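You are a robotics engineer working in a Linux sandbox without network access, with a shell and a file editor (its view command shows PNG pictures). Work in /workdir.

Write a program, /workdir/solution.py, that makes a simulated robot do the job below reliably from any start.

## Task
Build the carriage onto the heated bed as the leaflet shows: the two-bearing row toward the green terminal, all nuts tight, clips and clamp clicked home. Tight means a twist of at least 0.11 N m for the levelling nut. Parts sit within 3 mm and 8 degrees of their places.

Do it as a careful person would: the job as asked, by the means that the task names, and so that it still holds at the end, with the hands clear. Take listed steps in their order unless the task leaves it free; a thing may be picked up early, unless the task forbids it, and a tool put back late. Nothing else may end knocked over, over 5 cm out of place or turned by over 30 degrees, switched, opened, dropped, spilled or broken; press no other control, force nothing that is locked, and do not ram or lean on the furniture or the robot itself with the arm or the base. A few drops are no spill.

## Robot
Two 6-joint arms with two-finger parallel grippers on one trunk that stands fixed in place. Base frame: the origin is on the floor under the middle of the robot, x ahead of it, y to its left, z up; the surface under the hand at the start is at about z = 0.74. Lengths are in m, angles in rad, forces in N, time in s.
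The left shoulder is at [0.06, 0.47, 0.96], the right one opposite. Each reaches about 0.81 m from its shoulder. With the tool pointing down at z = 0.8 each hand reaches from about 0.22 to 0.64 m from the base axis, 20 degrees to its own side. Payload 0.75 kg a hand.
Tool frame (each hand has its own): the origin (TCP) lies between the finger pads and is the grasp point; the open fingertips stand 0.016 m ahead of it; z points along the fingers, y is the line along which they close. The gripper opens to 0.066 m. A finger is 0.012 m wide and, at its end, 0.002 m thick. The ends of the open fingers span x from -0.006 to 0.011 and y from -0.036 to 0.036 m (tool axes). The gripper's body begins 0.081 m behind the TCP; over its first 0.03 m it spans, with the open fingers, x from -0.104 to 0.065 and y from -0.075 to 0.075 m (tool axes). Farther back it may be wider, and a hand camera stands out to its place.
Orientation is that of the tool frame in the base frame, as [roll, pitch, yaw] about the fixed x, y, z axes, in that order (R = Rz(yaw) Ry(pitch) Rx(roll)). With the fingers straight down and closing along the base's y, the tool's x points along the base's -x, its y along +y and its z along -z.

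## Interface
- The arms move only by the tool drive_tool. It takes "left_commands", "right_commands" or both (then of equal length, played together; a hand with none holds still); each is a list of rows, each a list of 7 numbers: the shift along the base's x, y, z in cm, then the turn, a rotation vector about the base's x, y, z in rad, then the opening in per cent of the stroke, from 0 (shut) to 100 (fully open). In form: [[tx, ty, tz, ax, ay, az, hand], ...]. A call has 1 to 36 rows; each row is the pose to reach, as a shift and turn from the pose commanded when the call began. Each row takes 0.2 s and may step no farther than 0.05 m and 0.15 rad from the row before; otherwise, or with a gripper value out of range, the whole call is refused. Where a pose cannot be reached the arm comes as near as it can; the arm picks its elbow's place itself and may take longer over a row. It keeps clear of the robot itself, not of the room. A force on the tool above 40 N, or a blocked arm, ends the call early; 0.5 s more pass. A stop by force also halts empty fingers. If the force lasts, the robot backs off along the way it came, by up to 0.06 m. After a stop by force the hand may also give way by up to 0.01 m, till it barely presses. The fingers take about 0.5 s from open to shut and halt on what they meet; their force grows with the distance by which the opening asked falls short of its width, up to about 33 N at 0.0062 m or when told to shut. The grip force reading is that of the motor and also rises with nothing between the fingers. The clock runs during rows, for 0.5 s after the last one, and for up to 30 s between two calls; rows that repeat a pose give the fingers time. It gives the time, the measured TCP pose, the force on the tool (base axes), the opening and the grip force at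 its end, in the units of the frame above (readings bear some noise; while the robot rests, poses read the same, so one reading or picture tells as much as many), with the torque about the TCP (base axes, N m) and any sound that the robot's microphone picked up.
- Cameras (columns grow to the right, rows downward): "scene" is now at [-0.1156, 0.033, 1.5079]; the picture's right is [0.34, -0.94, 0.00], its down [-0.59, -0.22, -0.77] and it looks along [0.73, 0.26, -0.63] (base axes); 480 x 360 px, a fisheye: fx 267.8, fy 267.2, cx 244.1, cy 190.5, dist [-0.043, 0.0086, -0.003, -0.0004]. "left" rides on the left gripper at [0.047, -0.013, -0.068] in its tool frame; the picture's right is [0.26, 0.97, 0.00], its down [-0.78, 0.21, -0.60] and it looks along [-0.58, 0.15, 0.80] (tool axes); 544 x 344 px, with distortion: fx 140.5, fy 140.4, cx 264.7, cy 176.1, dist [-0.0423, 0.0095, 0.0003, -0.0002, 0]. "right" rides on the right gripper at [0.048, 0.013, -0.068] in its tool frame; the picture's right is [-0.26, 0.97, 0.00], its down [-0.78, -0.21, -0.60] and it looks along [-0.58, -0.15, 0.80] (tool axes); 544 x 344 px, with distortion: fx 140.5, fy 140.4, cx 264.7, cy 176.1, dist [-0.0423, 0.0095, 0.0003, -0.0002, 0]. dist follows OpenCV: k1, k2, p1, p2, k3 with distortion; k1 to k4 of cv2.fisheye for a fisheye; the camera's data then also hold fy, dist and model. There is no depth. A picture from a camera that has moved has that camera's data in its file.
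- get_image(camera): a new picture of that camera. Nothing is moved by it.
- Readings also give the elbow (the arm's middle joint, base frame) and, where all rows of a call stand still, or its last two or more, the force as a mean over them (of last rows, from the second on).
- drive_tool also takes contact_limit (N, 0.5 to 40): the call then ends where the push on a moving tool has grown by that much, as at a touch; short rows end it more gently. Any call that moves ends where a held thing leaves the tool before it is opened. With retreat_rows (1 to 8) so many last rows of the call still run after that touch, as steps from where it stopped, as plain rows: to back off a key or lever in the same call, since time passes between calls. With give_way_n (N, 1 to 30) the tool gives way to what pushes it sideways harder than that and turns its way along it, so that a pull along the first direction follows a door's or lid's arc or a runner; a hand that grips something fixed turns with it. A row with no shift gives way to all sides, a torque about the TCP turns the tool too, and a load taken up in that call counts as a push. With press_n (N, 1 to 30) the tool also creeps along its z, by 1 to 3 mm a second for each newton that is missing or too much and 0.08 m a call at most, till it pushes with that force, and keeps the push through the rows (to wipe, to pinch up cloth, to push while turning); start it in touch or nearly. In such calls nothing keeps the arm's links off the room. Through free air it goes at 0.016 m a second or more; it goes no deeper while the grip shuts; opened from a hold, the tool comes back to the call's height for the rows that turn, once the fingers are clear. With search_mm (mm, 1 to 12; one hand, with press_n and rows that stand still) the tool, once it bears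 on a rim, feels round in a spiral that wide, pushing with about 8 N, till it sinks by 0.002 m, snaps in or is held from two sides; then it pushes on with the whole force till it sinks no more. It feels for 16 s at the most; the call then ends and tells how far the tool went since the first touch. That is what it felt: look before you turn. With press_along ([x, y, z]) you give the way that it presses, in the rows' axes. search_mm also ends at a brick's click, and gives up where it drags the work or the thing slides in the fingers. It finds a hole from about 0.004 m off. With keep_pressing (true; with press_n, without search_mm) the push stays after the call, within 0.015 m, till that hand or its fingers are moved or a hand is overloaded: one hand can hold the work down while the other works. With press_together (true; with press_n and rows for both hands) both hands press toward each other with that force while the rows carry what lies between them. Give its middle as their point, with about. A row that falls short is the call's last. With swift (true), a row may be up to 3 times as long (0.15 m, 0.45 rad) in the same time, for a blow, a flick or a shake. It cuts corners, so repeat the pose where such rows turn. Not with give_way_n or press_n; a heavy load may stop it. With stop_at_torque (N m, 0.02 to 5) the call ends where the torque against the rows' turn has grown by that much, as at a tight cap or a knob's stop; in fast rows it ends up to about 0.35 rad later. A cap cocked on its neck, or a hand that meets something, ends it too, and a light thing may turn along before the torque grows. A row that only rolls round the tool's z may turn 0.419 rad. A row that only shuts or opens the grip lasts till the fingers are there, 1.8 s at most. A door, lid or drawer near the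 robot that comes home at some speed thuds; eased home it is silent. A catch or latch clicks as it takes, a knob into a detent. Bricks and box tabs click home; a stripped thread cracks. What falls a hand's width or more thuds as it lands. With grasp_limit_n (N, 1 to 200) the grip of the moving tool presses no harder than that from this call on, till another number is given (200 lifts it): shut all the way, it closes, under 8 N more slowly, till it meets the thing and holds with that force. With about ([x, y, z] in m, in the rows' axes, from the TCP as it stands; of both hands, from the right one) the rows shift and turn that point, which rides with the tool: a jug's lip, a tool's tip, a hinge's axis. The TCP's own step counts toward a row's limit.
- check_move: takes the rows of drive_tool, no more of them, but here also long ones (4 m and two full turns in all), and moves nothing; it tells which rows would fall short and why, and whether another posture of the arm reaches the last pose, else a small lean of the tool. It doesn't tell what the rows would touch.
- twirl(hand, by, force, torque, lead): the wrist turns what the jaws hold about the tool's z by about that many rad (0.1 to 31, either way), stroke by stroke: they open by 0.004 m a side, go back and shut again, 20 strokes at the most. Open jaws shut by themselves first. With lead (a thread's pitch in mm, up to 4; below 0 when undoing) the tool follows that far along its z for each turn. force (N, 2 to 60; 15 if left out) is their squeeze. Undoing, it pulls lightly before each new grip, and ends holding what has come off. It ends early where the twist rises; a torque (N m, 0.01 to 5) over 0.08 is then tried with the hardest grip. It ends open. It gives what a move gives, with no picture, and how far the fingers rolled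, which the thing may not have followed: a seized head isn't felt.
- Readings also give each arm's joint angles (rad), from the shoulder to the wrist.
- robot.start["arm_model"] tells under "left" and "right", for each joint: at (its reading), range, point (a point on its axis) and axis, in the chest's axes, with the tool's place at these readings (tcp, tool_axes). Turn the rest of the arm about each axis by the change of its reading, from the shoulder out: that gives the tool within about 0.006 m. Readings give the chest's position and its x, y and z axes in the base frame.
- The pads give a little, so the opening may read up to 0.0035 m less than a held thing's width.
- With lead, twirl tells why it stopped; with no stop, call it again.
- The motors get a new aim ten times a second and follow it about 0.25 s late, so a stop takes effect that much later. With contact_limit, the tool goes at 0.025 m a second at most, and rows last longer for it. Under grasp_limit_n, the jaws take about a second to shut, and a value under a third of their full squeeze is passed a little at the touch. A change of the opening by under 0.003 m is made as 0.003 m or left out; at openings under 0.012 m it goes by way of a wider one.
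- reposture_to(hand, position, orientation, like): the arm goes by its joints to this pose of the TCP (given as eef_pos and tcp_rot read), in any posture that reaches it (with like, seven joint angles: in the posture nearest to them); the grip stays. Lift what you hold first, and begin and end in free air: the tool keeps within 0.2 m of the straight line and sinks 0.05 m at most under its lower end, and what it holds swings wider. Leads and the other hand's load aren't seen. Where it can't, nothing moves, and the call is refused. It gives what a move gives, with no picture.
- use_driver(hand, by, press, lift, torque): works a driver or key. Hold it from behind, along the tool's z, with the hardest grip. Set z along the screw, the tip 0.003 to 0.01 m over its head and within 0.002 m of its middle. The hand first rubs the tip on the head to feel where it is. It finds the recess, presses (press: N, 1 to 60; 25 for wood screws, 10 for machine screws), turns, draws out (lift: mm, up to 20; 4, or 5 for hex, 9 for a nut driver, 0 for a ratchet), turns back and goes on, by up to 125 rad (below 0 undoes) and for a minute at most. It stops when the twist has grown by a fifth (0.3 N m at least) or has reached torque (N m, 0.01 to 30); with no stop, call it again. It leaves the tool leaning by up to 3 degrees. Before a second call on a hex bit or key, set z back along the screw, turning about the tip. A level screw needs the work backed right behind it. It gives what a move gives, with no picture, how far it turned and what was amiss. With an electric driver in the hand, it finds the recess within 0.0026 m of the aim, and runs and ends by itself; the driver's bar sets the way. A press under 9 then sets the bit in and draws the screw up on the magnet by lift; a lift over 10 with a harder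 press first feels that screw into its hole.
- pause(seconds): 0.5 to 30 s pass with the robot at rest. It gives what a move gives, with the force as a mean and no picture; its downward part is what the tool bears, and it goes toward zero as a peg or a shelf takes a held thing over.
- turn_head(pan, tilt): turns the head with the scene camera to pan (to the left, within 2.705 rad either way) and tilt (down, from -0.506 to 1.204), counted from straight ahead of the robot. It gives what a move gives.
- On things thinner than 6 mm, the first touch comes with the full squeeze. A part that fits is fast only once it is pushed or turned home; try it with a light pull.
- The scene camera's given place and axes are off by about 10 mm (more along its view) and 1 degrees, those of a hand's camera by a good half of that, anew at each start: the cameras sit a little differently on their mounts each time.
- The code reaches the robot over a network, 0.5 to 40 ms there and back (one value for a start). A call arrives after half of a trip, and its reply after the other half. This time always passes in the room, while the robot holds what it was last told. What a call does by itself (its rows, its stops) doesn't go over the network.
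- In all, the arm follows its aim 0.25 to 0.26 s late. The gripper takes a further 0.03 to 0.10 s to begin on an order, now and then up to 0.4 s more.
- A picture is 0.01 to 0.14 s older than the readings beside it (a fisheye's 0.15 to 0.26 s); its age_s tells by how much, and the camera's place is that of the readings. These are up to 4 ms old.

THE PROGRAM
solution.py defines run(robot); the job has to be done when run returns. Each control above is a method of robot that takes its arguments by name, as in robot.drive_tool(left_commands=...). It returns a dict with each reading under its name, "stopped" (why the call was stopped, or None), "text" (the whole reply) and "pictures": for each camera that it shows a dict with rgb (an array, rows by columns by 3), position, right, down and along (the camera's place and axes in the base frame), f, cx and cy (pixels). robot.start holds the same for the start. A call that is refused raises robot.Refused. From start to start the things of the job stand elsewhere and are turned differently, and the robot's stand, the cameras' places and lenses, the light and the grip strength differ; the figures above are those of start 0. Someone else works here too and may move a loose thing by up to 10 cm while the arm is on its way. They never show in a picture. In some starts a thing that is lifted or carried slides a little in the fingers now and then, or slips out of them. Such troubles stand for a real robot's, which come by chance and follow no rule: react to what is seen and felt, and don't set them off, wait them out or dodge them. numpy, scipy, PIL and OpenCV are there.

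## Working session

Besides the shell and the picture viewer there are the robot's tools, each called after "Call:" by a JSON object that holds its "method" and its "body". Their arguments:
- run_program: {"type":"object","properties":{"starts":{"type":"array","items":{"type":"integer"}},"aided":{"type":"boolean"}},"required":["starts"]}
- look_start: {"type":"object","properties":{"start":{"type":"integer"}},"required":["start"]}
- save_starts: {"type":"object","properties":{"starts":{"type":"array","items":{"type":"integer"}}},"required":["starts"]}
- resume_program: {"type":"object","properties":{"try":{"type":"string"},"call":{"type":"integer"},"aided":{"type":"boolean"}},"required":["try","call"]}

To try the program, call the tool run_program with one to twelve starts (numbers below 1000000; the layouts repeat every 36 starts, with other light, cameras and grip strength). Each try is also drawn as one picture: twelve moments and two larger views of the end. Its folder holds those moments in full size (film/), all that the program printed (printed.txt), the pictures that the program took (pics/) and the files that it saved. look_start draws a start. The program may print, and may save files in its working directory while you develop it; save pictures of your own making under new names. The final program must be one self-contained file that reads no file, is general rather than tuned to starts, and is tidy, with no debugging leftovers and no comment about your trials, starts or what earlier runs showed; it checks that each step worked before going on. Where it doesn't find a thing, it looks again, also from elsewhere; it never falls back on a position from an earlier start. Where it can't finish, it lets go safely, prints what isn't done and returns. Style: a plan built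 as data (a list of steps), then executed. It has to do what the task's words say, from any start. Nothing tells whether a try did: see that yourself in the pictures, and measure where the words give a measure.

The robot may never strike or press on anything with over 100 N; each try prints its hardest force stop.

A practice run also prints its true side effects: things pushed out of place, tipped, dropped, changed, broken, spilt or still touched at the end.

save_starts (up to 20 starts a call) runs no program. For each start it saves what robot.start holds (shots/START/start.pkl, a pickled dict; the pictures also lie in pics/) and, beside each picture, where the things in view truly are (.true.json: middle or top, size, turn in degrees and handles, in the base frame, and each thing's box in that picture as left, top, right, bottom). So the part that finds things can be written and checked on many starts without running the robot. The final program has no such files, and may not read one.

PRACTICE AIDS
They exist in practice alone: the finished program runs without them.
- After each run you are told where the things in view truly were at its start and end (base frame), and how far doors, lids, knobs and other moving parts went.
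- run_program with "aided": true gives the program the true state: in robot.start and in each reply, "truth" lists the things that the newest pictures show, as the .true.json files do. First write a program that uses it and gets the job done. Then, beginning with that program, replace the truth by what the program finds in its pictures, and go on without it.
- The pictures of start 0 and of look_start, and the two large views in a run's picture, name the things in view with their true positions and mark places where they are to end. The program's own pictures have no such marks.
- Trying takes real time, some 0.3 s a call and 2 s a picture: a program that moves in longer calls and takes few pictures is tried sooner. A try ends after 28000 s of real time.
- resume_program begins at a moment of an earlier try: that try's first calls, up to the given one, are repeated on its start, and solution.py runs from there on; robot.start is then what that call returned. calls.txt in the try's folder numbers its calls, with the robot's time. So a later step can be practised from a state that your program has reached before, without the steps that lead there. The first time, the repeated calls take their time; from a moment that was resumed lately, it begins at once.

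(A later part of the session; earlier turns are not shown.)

```bash
cd /workdir; cat src/d_arm.py
```

```text
# ---------------------------------------------------------------- moving an arm

STROKE = 0.066
TRAVEL = TABLE + 0.095                                       # the tool's height on its way over the table
PLAY = np.array([3.5, 12.0, 8.0, 2.0, 3.0, 5.5]) * 1e-3      # half of each joint's dead band
STIFFNESS = np.array([43, 125, 110, 78, 37, 10.4])
ROLL = np.eye(6)[5]
TIP = np.array([0.003, 0, 0.016])
FINGER = np.array([[16, -3, 9, 2], [0, -11, 11, 8], [-20, -18, 15, 16.5], [-48, -26, 26, 25], [-76, -28, 28, 30]])
BODY = np.concatenate([cloud(prism(rectangle(*block[:4]), *block[4:]), 12) for block in (
    (-28, 28, -75, 75, -110, -76), (20, 66, -25, 25, -110, -70),
    (-120, -20, -46, 46, -140, -94), (-40, 40, -40, 40, -240, -110))])


def finger(opening, sign):
    """Points on a finger in the tool's frame; FINGER holds z, least x, greatest x and thickness in mm."""
    z = np.arange(16, -77, -4.0)
    x0, x1, thick = (np.interp(-z, -FINGER[:, 0], FINGER[:, i]) for i in (1, 2, 3))
    return np.concatenate([np.c_[x0 + a * (x1 - x0), sign * (500 * opening + b * thick), z]
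                           for a in (0, 0.25, 0.5, 0.75, 1) for b in (0, 1)]) / 1000


def fingers(*openings):
    return np.concatenate([finger(opening, sign) for opening in openings for sign in (-1, 1)])


class Trouble(Exception):
    """A step did not work out."""


def jacobian(side, q):
    here = forward(side, q).p
    return np.array([forward(side, q + 1e-6 * e).p - here for e in np.eye(6)]).T / 1e-6


def sag(q):
    """How far its own weight pulls each joint off its aim."""
    fore = rot_y(q[1] + q[2])
    wrist = fore @ rot_z(q[3])
    hand = wrist @ rot_y(q[4]) @ rot_z(q[5])
    along, across = np.cross(UP, hand[:, 2]), np.cross(UP, hand[:, 0])
    return 1e-3 * np.array([0, 27.1 * np.sin(q[1] + 0.196) + 4.0 * fore[0, 2], 9.4 * fore[0, 2] + 1.5 * along[1],
                            (6.4 * along + 2.1 * across) @ fore[:, 2], (4.4 * along + 1.5 * across) @ wrist[:, 1],
                            -16.5 * across @ hand[:, 2]])


def margin_of(q):
    """How far the joints stay from their limits and the wrist from lying straight; negative if out of reach."""
    if q is None:
        return -1.0
    return min((np.minimum(q - JOINT_LOW, JOINT_HIGH - q) * [1, 2.5, 1, 1, 1, 1]).min(), q[4] - 0.25)


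def drive(robot, aims, **options):
    """Send joint aims, a list for each arm, as the rows of one call."""
    reply = robot.drive_tool(**{arm.side + "_commands": arm.rows(aims[arm]) for arm in aims}, **options)
    for arm in aims:
        arm.take(reply)
        arm.aim = aims[arm][-1].copy()
        if "is now the measured one" in reply["text"]:
            arm.aim, arm.play, arm.adrift = arm.joints.copy(), np.clip(sag(arm.joints), -PLAY, PLAY), True
    if reply["stopped"] or reply.get("heard"): say("   !", robot.n, reply["stopped"], reply.get("heard"), "is now the measured one" in reply["text"])  #D
    if reply["stopped"]:
        raise Trouble(reply["stopped"])


class Arm:
    """One arm, steered in true poses through its calibration and the sag and play of its joints."""

    def __init__(self, robot, side):
        self.robot, self.side, self.sign = robot, side, np.sign(SHOULDER[side][1])
        self.rig = Calibration(side, robot.start["pictures"][side], read_pose(robot.start, side))
        self.opening, self.play, self.bias = STROKE, np.zeros(6), np.zeros(6)
        self.load, self.hold, self.sounds, self.adrift = None, None, "", True
        self.take(robot.start)
        self.aim = inverse(side, Pose(forward(side, self.joints - sag(self.joints)).p, DOWN))

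    def take(self, reply):
        self.posture = list(reply[self.side + "_joint angles"])
        q = inverse(self.side, read_pose(reply, self.side))
        if q is None:
            mirror = -self.sign
            q = np.array(self.posture)[[0, 1, 3, 4, 5, 6]] * [mirror, 1, 1, mirror, 1, mirror]
        self.joints, self.width = q, reply[self.side + "_width"]
        self.force = np.array(reply[self.side + "_ft_force"])
        self.twist = -np.dot(reply[self.side + "_ft_torque"], self.pose.R[:, 2])
        self.sounds += str(reply.get("heard") or "")

    @property
    def pose(self):
        return self.rig.tool(self.joints)

    def outward(self, point):
        d = point - SHOULDER[self.side]
        return np.arctan2(d[1], d[0])

    def slack(self, pose):
        return margin_of(self.rig.joints_for(pose))

    def strain(self, pose):
        """How awkward it is to come down from the travel height to this pose."""
        q = self.rig.joints_for(pose)
        slack = margin_of(q) if margin_of(q) < 0.06 else min(margin_of(q), self.slack(above(pose)))
        return np.inf if slack < 0.06 else 4 * max(0, 0.4 - slack) ** 2 + 0.08 * q[3] ** 2

    def joints_for(self, pose):
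        q = self.rig.joints_for(pose)
        if q is None:
            raise Trouble("a pose is out of reach")
        return q

    def rows(self, aims):
        start, poses = forward(self.side, self.aim), [forward(self.side, q) for q in aims]
        return [[*(100 * (pose.p - start.p)), *vector_of(pose.R @ start.R.T).round(7),
                 100 * min(1.0, self.opening / STROKE)] for pose in poses]

    def drive(self, aims, **options):
        drive(self.robot, {self: aims}, **options)

    def anchor(self):
        """Rows count from the pose last commanded, which a stop leaves unknown: command one outright."""
        pose = forward(self.side, self.aim)
        angles = Rotation.from_matrix(pose.R).as_euler("xyz")
        self.take(self.robot.reposture_to(hand=self.side, position=pose.p.tolist(), orientation=angles.tolist(),
                                          like=self.posture))
        self.adrift = False

    def route(self, start, goal, step):
        """Joint values along a straight line with an even turn and lean; failing that, by the joints, kept aloft."""
        first, last = self.rig.joints_for(start), self.joints_for(goal)
        first = self.joints if first is None else first
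        a, b = (Rotation.from_matrix(pose.R @ DOWN).as_euler("ZYX") for pose in (start, goal))
        short = wrap(b[0] - a[0])
        for turn in (short, short - np.sign(short) * 2 * np.pi):
            change = np.r_[turn, (b - a)[1:]]
            count = int(max(1, np.ceil(norm(goal.p - start.p) / step), np.ceil(norm(change) / 0.11)))
            path = [self.rig.joints_for(Pose(start.p + s * (goal.p - start.p),
                                             Rotation.from_euler("ZYX", a + s * change).as_matrix() @ DOWN))
                    for s in np.arange(1, count + 1) / count]
            least = min(0.02, margin_of(first), margin_of(last)) - 0.001
            if all(margin_of(q) > least for q in path) and np.abs(np.diff([first] + path, axis=0)).max() < 0.7:
                return path
        shape = np.r_[BODY, fingers(self.opening), self.hold @ self.load.kind.points if self.load else BODY]
        floor = min((pose @ shape)[:, 2].min() for pose in (start, goal))
        path = list(np.linspace(first, last, int(np.abs(last - first).sum() / 0.11) + 2)[1:])
        for i, pose in enumerate(map(self.rig.tool, path[:-1])):
            lifted = self.rig.joints_for(pose.raised(max(0, floor - (pose @ shape)[:, 2].min())))
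            path[i] = lifted if margin_of(lifted) > 0 and np.abs(lifted - path[i]).max() < 0.7 else path[i]
        say("   joint route", self.side, first, last)  #D
        return path

    def aims(self, path):
        """The aims that lead along joint values, taking up each joint's play where it turns back."""
        here, aims = self.aim + sag(self.aim) - self.play, [self.aim]
        for q in path:
            self.play, here = np.clip(self.play + 6 * (q - here), -PLAY, PLAY), q
            aim = q - sag(q) + self.play
            a, b = forward(self.side, aims[-1]), forward(self.side, aim)
            rows = int(max(norm(b.p - a.p) / 0.04, norm(vector_of(b.R @ a.R.T)) / 0.135)) + 1
            aims += list(np.linspace(aims[-1], aim, rows + 1)[1:])
        return aims[1:]

    def follow(self, path, rest=0):
        aims = self.aims(path)
        aims += aims[-1:] * rest
        for i in range(0, len(aims), 36):
            self.drive(aims[i:i + 36])

    def move(self, *goals, step=0.03, rest=0):
        """Through free air along straight lines."""
        path, start = [], self.pose
        for goal in goals:
            if norm(goal.p - start.p) + norm(vector_of(goal.R @ start.R.T)) > 1e-4:
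                path, start = path + self.route(start, goal, step), goal
        self.follow(path or [self.joints], rest)

    def travel(self, goal, **options):
        """Up to the travel height, across, and down."""
        here = above(self.pose)
        self.move(here if self.slack(here) > -0.05 else here.shifted(-0.02 * heading(self.outward(here.p))),
                  above(goal), goal, **options)

    def dip(self, goal, run_up=0.008):
        """Come down on the goal, each joint from the same side every time."""
        heights = np.r_[run_up + 0.006, np.linspace(run_up, 0, int(np.ceil(run_up / 0.006)) + 1)]
        path = [self.joints_for(goal.raised(h)) + self.bias for h in heights]
        path[0] = path[0] - [0.008, 0, 0.01 * np.sign(path[-1][2] - path[-2][2]), 0.006, 0, 0.01]
        here, over = self.pose, self.rig.tool(path[0])
        rise = [self.joints_for(here.raised(over.p[2] - here.p[2]))] if here.p[2] < over.p[2] - 0.003 else []
        self.follow(rise + self.route(self.rig.tool(rise[0]) if rise else here, over, 0.03) + path)

    def rehearse(self, goal, times=1):
        """Dip in free air to learn the bias that the next dips have to make up for."""
        self.bias = np.zeros(6)
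        for i in range(times):
            self.dip(goal)
            self.bias = self.bias + np.clip(self.joints_for(goal) - self.joints, -0.04, 0.04) / (i + 1)

    def come_down(self, goal, run_up, within):
        """Dip, and dip again until the tool is that near the goal; gives False if something is in the way."""
        for again in range(3):
            self.dip(goal, 0.008 if again else run_up)
            show(self, goal, "down")  #D
            miss = self.pose.p - goal.p
            if norm(miss) < within or miss[2] > 0.005:
                break
            self.bias = self.bias + 0.7 * np.clip(self.joints_for(goal) - self.joints, -0.03, 0.03)
        return miss[2] < 0.004 and norm(miss) < 0.007

    def lower(self, goal):
        """Go on from a dip in a straight line."""
        here = self.rig.tool(self.aim + sag(self.aim) - self.play - self.bias)
        self.follow([q + self.bias for q in self.route(here, goal, 0.005)])

    def press(self, force):
        """Lean down on what is touched by about that much more."""
        harder = jacobian(self.side, self.joints).T @ (-0.6 * force * UP) / STIFFNESS
        self.drive([self.aim + harder / 2, self.aim + harder])

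    def relax(self, play=0.0):
        """Aim at where the arm is, so that it no longer presses."""
        if self.adrift:
            return
        self.play = play * self.play
        aim = self.joints - sag(self.joints) + self.play
        self.drive(list(np.linspace(self.aim, aim, int(np.abs(aim - self.aim).sum() / 0.08) + 2)[1:]))

    def roll(self, angle, **options):
        """Turn the last joint alone, to that angle."""
        by = angle - self.aim[5]
        self.drive(list(np.linspace(self.aim, self.aim + by * ROLL, int(abs(by) / 0.41) + 2)[1:]), **options)

    def grip(self, opening, force=200):
        self.opening = opening
        self.drive([self.aim], grasp_limit_n=force)
        return self.width

    def look(self, mat=None):
        picture = self.robot.get_image(camera=self.side)["pictures"][self.side]
        shot = Shot(picture, self.rig.camera(self.joints), self.joints)
        for sign in (-1, 1):
            shot.hide(self.pose @ finger(self.width, sign))
        if mat:
            shot.balance(mat)
        return shot


def above(pose):
    return pose.raised(max(0, TRAVEL - pose.p[2]))
```

```bash
cd /workdir; cat src/e_bench.py
```

```text
# ---------------------------------------------------------------- how each part is held and where it belongs

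LEANS = [0, 0.2, -0.2, 0.4, -0.4, 0.6, -0.6, 0.72, -0.72]
ALL_ROUND = [k * QUARTER + lean for k in range(4) for lean in LEANS]
ALONG_X, ALONG_Y, ALONG_Z = rot_z(QUARTER), np.eye(3), rot_of((QUARTER, 0, 0))
WIDE, NARROW = 0.015, 0.007                                  # the fingers' extra opening to take and to let go
Grasp = namedtuple("Grasp", "tool width opening wide narrow")


def pinches(closing, width, height, leans, depth=lambda lean: 0, aside=0):
    """Tool poses in a part's frame, the fingertips that deep beyond a point at a height on its z axis."""
    tools = [Pose((0, aside, height), closing @ rot_y(-lean) @ DOWN) @ Pose([0, 0, depth(lean)] - TIP) for lean in leans]
    opening = width + min(WIDE, 0.009 + width / 2)
    shapes = fingers(width, opening), fingers(width, width + NARROW)
    return [Grasp(tool, width, opening, *shapes) for tool in tools]


def down_to(below):
    """The depth at which a fingertip's lowest corner lies that far below the point."""
    return lambda lean: (below - 0.006 * abs(np.sin(lean))) / np.cos(lean)


def turns(axis, count, flip=None):
    rounds = [Pose(R=rot_of(np.multiply(axis, 2 * np.pi * k / count))) for k in range(count)]
    return rounds + ([Pose(R=rot_of(np.multiply(flip, np.pi))) @ pose for pose in rounds] if flip else [])


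class Fitting:
    """How a kind of part is mounted. Its seats lie on a base; one that is off catches on a rim above its seat."""

    def __init__(self, base, seats, height, rim, symmetries, grasps, regrasps=(), force=200, clicks=False):
        self.base, self.rim, self.symmetries, self.force, self.clicks = base, rim, symmetries, force, clicks
        self.seats = [Pose(seat).raised(height) for seat in seats]
        self.grasps, self.mounting = [*grasps, *regrasps], range(len(grasps))


MIDDLE = [np.zeros(3)]
NUT_TRAVEL, NUT_PITCH = 0.0048, 0.0007
FITTINGS = {
    SPACER: Fitting(BED, SCREWS, 0.009, 0.037, turns(UP, 16, (1, 0, 0)),
                    pinches(ALONG_Y, 0.015, 0, LEANS + [0.85], down_to(0.0055))),
    PLATE: Fitting(BED, MIDDLE, 0.022, 0.018, [Pose()],
                   [grasp for closing in (ALONG_Y, rot_z(np.pi))
                    for grasp in pinches(closing, 0.004, 0.003, np.arange(-0.6, 0.65, 0.1), down_to(0.002))]),
    NUT: Fitting(BED, SCREWS, 0.036, 0.0095, turns(UP, 16),
                 pinches(ALONG_Y, 0.039, 0.0035, LEANS + [0.85], down_to(0.006))),
    BEARING: Fitting(PLATE, CRADLES, 0.0115, 0.006, turns((1, 0, 0), 32, (0, 0, 1)),
                     pinches(ALONG_X, 0.045, 0, [0], lambda lean: -0.001), force=20),
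    CLIP: Fitting(PLATE, CRADLES, 0.012, 0.009, turns(UP, 2), pinches(ALONG_Y, 0.029, 0.003, ALL_ROUND),
                  pinches(ALONG_X, 0.014, 0.007, ALL_ROUND) + pinches(ALONG_Z, 0.024, 0, ALL_ROUND, aside=0.0125)
                  + pinches(ALONG_Z.T, 0.024, 0, ALL_ROUND, aside=0.0125), clicks=True),
    CLAMP: Fitting(PLATE, MIDDLE, 0.009, 0.006, turns(UP, 2), pinches(ALONG_X, 0.030, 0.002, ALL_ROUND),
                   pinches(ALONG_Y, 0.012, 0.002, ALL_ROUND) + pinches(ALONG_Z, 0.018, 0, ALL_ROUND)
                   + pinches(ALONG_Z.T, 0.018, 0, ALL_ROUND), clicks=True)}


# ---------------------------------------------------------------- what stands on the table

def slab(x0, x1, y0, y1, z=0):
    return np.c_[rectangle(x0, x1, y0, y1), np.full(4, z)] / 1000


BED_SLAB, REST_SLAB, RACK_SLAB = slab(-90, 90, -90, 90, 1), slab(-50, 50, -50, 50, -3), slab(-56, 56, -20, 20)
PLATE_SLABS = [slab(-57, 57, -47.5, 47.5), slab(57, 83, -83, 83), slab(-83, -57, -83, 83)]
BED_FIXTURES = [slab(-15, 15, 70, 82, 11)] + [slab(-2, 2, -2, 2, 37) + screw for screw in SCREWS]
PLATE_FIXTURES = [slab(-7, 7, -2, 2, 6)] + [cradle + block for cradle in CRADLES
                                            for block in (slab(-26, 26, -4, 4, 9), slab(-10, 10, -14, 14, 9), slab(-10, 10, -10, 10, 13))]
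RACK_SEATS = [flat(x, 0, QUARTER, 0.0075) for x in (-0.04, 0, 0.04)]
PLATE.points, PLATE.radius, PLATE.rests = np.concatenate(PLATE_SLABS) - 0.003 * UP, 0.118, [flat(0, 0, 0, PLATE.top)]


class Part:
    """A part of the carriage; `seat` is the number of the seat that it is mounted on."""

    def __init__(self, kind, pose, seat=None):
        self.kind, self.pose, self.seat = kind, pose, seat
        self.moves, self.inspected = 0, False
        self.turned, self.stiff, self.tight = 0.0, False, False

    @property
    def sunk(self):
        """How far a nut has gone down its screw."""
        return min(NUT_TRAVEL, self.turned * NUT_PITCH / (2 * np.pi))


def cells(points):
    return (points[..., :2] - Map.XY[0, 0]) / Map.STEP


def at(layer, points):
    i, j = np.moveaxis(np.clip(np.round(cells(points)), 0, np.array(Map.X.shape) - 1).astype(int), -1, 0)
    return layer[i, j]


def heights_of(solids):
    """The map of the tops of convex solids, each given by points."""
    heights = np.zeros(Map.X.shape, np.float32)
    for points in sorted(solids, key=lambda points: points[:, 2].max()):
        hull = cv2.convexHull(np.round(16 * cells(points)[:, ::-1]).astype(np.int32))
        cv2.fillConvexPoly(heights, hull, float(points[:, 2].max()), cv2.LINE_4, 4)
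    return heights


def room_around(solids):
    """The map of the distances to the nearest solid."""
    return cv2.distanceTransform((heights_of(solids) == 0).astype(np.uint8), cv2.DIST_L2, 5) * Map.STEP


class Bench:
    """What is known of the things on the table."""

    def __init__(self, mat):
        self.mat, self.bed, self.rest, self.rack, self.plate, self.parts = mat, None, None, None, None, []

    def base(self, kind):
        return self.bed if FITTINGS[kind].base is BED else self.plate.pose

    def seat(self, kind, number):
        return self.base(kind) @ FITTINGS[kind].seats[number]

    def loose(self, kind=None):
        return [part for part in self.parts if part.seat is None and kind in (None, part.kind)]

    def mounted(self, kind=None):
        return [part for part in self.parts if part.seat is not None and kind in (None, part.kind)]

    def empty_seats(self, kind):
        return sorted(set(range(len(FITTINGS[kind].seats))) - {part.seat for part in self.mounted(kind)})

    def shift_base(self, board, pose):
        """Note that the bed or the mounted plate, and so all that is built on it, is at this pose."""
        change = pose @ (self.bed if board is BED else self.plate.pose).inv()
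        self.bed = change @ self.bed
        for part in self.mounted():
            part.pose = change @ part.pose

    def reseat(self):
        """Note that all that is mounted sits on its seat."""
        for part in sorted(self.mounted(), key=lambda part: part.kind is not PLATE):
            part.pose = self.seat(part.kind, part.seat).raised(-part.sunk)

    def on_mat(self, points, margin=0.0):
        return (np.abs((self.mat.inv() @ points)[..., :2] - MAT_SIZE / 2) < MAT_SIZE / 2 + margin).all(-1)

    def solids(self, without=None, beside=None):
        """All solids, apart from one part and from the small ones that are centred on a point."""
        slabs = [self.bed @ BED_SLAB, self.rest @ REST_SLAB, self.rack @ RACK_SLAB]
        slabs += [self.plate.pose @ points for points in PLATE_SLABS if self.plate is not without]
        small = [self.bed @ points for points in BED_FIXTURES]
        small += [self.plate.pose @ points for points in PLATE_FIXTURES if self.plate is not without]
        small += [part.pose @ part.kind.points for part in self.parts if part not in (without, self.plate)]
        return slabs + [points for points in small if beside is None or norm((points.mean(0) - beside)[:2]) > 0.008]


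class Relief:
    """Judges how tight the room is for a gripper."""

    def __init__(self, mat, solids):
        heights = heights_of(solids)
        grown = [cv2.dilate(heights, cv2.getStructuringElement(cv2.MORPH_ELLIPSE, (n, n))) for n in (3, 9)]
        self.layers, self.to_mat = np.dstack([heights] + grown), mat.inv()

    def crowding(self, tool, shape):
        body = (tool @ BODY) - 0.005 * UP
        points = np.r_[tool @ shape, body]
        touching, tight, near = (at(self.layers, points) - points[:, 2:]).max(0)
        if touching > 0.002 or points[:, 2].min() < TABLE + 0.001:
            return np.inf
        x, y, z = (self.to_mat @ body).T
        beyond = np.maximum(x - MAT_SIZE[0], np.abs(y - MAT_SIZE[1] / 2) - MAT_SIZE[1] / 2 - 0.04)
        return (np.clip(tight / 0.004, 0, 1.2) + 0.3 * np.clip(near / 0.005, 0, 1)
                + 8 * max(0, (2.5 * beyond - z).max()))


# ---------------------------------------------------------------- planning the moves of parts

Move = namedtuple("Move", "cost arm grasp pick place")
SIGHT = np.array([-0.47, 0, 0.88])                           # from a hand's camera to what the hand holds
DETOUR = 0.9                                                 # the cost of putting a part down on the way


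def options(arms, relief, kind, pose, grasps=None, mounting=False):
    """For each arm and grasp that can serve a part at this pose, the least cost and the tool's pose."""
    fitting, found = FITTINGS[kind], {}
    turned = [pose @ symmetry for symmetry in fitting.symmetries]
    for number, frame in product(range(len(fitting.grasps)) if grasps is None else grasps, turned):
        grasp = fitting.grasps[number]
        tool = frame @ grasp.tool
        if -tool.R[2, 2] < np.cos(0.87) or abs(tool.R[2, 1]) > 0.12:
            continue
        slant = 0.5 * (1 - tool.R[2, 2] ** 2) + 0.6 * mounting * (1 - (tool.R[2] @ SIGHT) ** 2)
        costs = {arm: arm.strain(tool) + slant for arm in arms}
        costs = {arm: cost for arm, cost in costs.items() if cost < found.get((arm, number), [np.inf])[0]}
        crowding = relief.crowding(tool, grasp.narrow if mounting else grasp.wide) if costs else np.inf
        for arm, cost in costs.items():
            if cost + crowding < found.get((arm, number), [np.inf])[0]:
                found[arm, number] = (cost + crowding, tool)
    return found


def ways_to_take(arms, bench, part):
    return options(arms, Relief(bench.mat, bench.solids(None, part.pose.p)), part.kind, part.pose)


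def ways_to_mount(arms, bench, kind, pose):
    return options(arms, Relief(bench.mat, bench.solids(None, pose.p)), kind, pose, FITTINGS[kind].mounting, True)


def cheapest(kind, picks, places):
    moves = [Move(picks[key][0] + places[key][0], key[0], FITTINGS[kind].grasps[key[1]], picks[key][1], places[key][1])
             for key in picks if key in places]
    return min(moves, key=lambda move: move.cost, default=Move(np.inf, None, None, None, None))


def free_spots(bench, part, keep_free, count=6):
    """Places on the mat with room around them, spread out, the handier ones first."""
    room = room_around(bench.solids(part) + keep_free)
    points = np.dstack([Map.XY, 0 * Map.X])[::5, ::5].reshape(-1, 3)
    points = points[bench.on_mat(points, -0.03) & (at(room, points) > part.kind.radius + 0.012)]
    reach = np.min([norm((points - shoulder)[:, :2]) for shoulder in SHOULDER.values()], 0)
    costs = (norm((points - part.pose.p)[:, :2]) + np.abs(points[:, 1]) + 4 * np.maximum(0, np.abs(reach - 0.45) - 0.08)
             + 15 * np.maximum(0, part.kind.radius + 0.04 - at(room, points)))
    spots = []
    for point in points[np.argsort(costs)]:
        if len(spots) < count and all(norm(point - spot) > 0.06 for spot in spots):
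            spots.append(point)
    return spots


def plan_set_down(arms, bench, part, picks, places=None, keep_free=()):
    """The best move to a free spot; given places, to one from where the part gets to these in one or two moves."""
    kind, relief = part.kind, Relief(bench.mat, bench.solids(part))
    spots = [bench.rest.p * [1, 1, 0]] if kind is PLATE else free_spots(bench, part, list(keep_free))
    best, further = Move(np.inf, None, None, None, None), dict(places or {})
    for rest in kind.rests[1::-1] if places and FITTINGS[kind].clicks else kind.rests[:1]:
        places = dict(further)
        count = 1 if len(sliding(kind, rest)) == 2 else 4 if kind is PLATE else 12
        for (rank, spot), turn in product(enumerate(spots), turns(UP, count)):
            pose = Pose(spot, turn.R @ (bench.rest.R if kind is PLATE else np.eye(3))) @ rest
            there = options(arms, relief, kind, pose)
            move = cheapest(kind, picks, there)
            extra = DETOUR + 0.04 * rank + (min(cheapest(kind, there, places).cost, 5) if places else 0)
            best = move._replace(cost=move.cost + extra) if move.cost + extra < best.cost else best
            for key, (cost, tool) in there.items():
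                if cost + extra < further.get(key, [np.inf])[0]:
                    further[key] = (cost + extra, tool)
    return best


def plan_mounting(arms, bench, kind):
    """The next part of a kind, its move, and the seat that this leads to (None if it is only set down anew)."""
    parts, seats = bench.loose(kind), bench.empty_seats(kind)
    if not parts:
        raise Trouble(f"no {kind.name} is in sight")
    picks = [ways_to_take(arms, bench, part) for part in parts]
    places = [ways_to_mount(arms, bench, kind, bench.seat(kind, seat)) for seat in seats]
    moves = [[cheapest(kind, a, b) for b in places] for a in picks]
    costs = np.array([[min(move.cost, 4) if a else 9 for move in row] for row, a in zip(moves, picks)])
    i, k = min(zip(*linear_sum_assignment(costs)), key=lambda pair: costs[pair])
    move, seat = moves[i][k], seats[k]
    if move.cost > DETOUR + 0.6 and picks[i] and places[k]:
        detour = plan_set_down(arms, bench, parts[i], picks[i], places[k])
        move, seat = (detour, None) if detour.cost + 0.3 * parts[i].moves < move.cost else (move, seat)
    if move.arm is None:
        raise Trouble(f"no way was found to move a {kind.name}")
    return parts[i], move, seat


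# ---------------------------------------------------------------- planning where the bed is worked on

UPRIGHT_REACH = 0.59                                         # from a shoulder, with the fingers straight down
BED_RIM = outline(BED_SLAB, 0.01)[:, 0]
SCREW_GRASPS = (pinches(ALONG_Y, 0.004, 0.031, [0.4, 0.6, 0.8], down_to(0.006))
                + pinches(rot_z(np.pi), 0.004, 0.031, [-0.25, -0.45, -0.65], down_to(0.006)))
Haul = namedtuple("Haul", "path grips")


def screw_reach(bed):
    return np.min([norm((bed @ SCREWS - shoulder)[:, :2]) for shoulder in SHOULDER.values()], 0)


def reserved(path):
    """What the bed sweeps on its path, and some room for the hands around its end."""
    return [pose @ BED_SLAB for pose in path] + [path[-1] @ slab(-98, 98, -98, 98)]


def in_the_way(bench, path):
    room = room_around(reserved(path))
    return [part for part in bench.loose() if part.kind not in (PLATE, BEARING)
            and at(room, part.pose @ part.kind.points).min() < 0.01]


def screw_grips(arm, relief, points):
    """The costs and the tool's poses for leading a screw's top along points."""
    grips = []
    for grasp, aside in product(SCREW_GRASPS, (0.3, -0.3, 0.7, -0.7)):
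        tools = [flat(*point[:2], arm.outward(points.mean(0)) + aside, point[2]) @ grasp.tool for point in points]
        grips.append((max(arm.strain(tool) + relief.crowding(tool, grasp.wide) for tool in tools[::4]), tools))
    return [grip for grip in grips if grip[0] < np.inf]


def gap_between(a, b):
    return cKDTree(a @ BODY).query(b @ BODY)[0].min()


def plan_haul(arms, bench):
    """A path for the bed to where every nut can be turned from above, with a screw for each hand to lead it by."""
    bed, tall = bench.bed, np.concatenate(BED_FIXTURES)
    low_room = room_around([bench.rest @ REST_SLAB, bench.rack @ RACK_SLAB])
    hand_room = room_around([bench.rack @ slab(-40, 40, -20, 20)])
    high_room = room_around([bench.plate.pose @ points for points in PLATE_SLABS if bench.plate.seat is None])
    loose = np.array([part.pose.p for part in bench.loose() if part.kind not in (PLATE, BEARING)]).reshape(-1, 3)
    square, hauls = bed.yaw - wrap(bed.yaw, QUARTER), []
    for x, y, turn in product(np.arange(0.33, 0.47, 0.01), np.arange(-0.14, 0.15, 0.01), np.arange(-0.6, 0.65, 0.1)):
        goal = flat(x, y, square + turn, bed.p[2])
        reach, overhang = screw_reach(goal).max(), -0.02 - (bench.mat.inv() @ (goal @ BED_SLAB))[:, 0].min()
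        if reach > UPRIGHT_REACH or overhang > 0.045:
            continue
        for bend in (1, 0.6, 1.7, 0.35, 3):
            shares = np.linspace(0, 1, 13)
            path = [flat(*(bed.p + (goal.p - bed.p) * [s ** max(1, bend), s ** max(1, 1 / bend), 0])[:2], bed.yaw + s * wrap(goal.yaw - bed.yaw), bed.p[2])
                    for s in shares]
            gaps = np.array([min(at(low_room, pose @ BED_RIM).min(), at(high_room, pose @ tall).min()) for pose in path])
            if (gaps >= np.minimum(0.008, gaps[0] - 0.002 + 0.01 * shares)).all():
                crowd = (np.min([np.abs(pose.inv() @ loose)[:, :2].max(1) for pose in path], 0) < 0.115).sum()
                hauls.append((2 * norm(goal.p - bed.p) + 0.5 * abs(wrap(goal.yaw - bed.yaw)) + 0.15 * crowd + 4 * abs(y)
                              + 25 * max(0, reach - 0.565) + 20 * max(0, overhang) + 30 * max(0, 0.02 - gaps[4:].min())
                              + 80 * max(0, 0.03 - at(hand_room, goal @ BED_RIM).min()), path))
                break
    relief = Relief(bench.mat, [points for points in bench.solids() if (np.abs(bed.inv() @ points)[:, :2] > 0.093).any()])
    plate_picks = ways_to_take(arms, bench, bench.plate)
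    for _, path in sorted(hauls, key=lambda haul: haul[0])[:60]:
        plate_places = options(arms, Relief(bench.mat, []), PLATE, path[-1] @ FITTINGS[PLATE].seats[0])
        if bench.plate.seat is None and cheapest(PLATE, plate_picks, plate_places).cost > 2:
            continue
        tracks = [np.array([pose @ screw for pose in path]) for screw in SCREWS]
        pairs = [(tracks[i], tracks[k]) for i, k in product(range(4), repeat=2)
                 if (i - k) % 2 and ((tracks[i] - tracks[k])[:, 1] * arms[0].sign).min() > 0.06]
        choices = [choice for pair in pairs for choice in product(*map(screw_grips, arms, [relief] * 2, pair))]
        for (_, one), (_, other) in sorted(choices, key=lambda choice: choice[0][0] + choice[1][0]):
            if min(map(gap_between, one[::4], other[::4])) > 0.04:
                return Haul(path, [one, other])
    raise Trouble("no way was found to draw the bed nearer")
```

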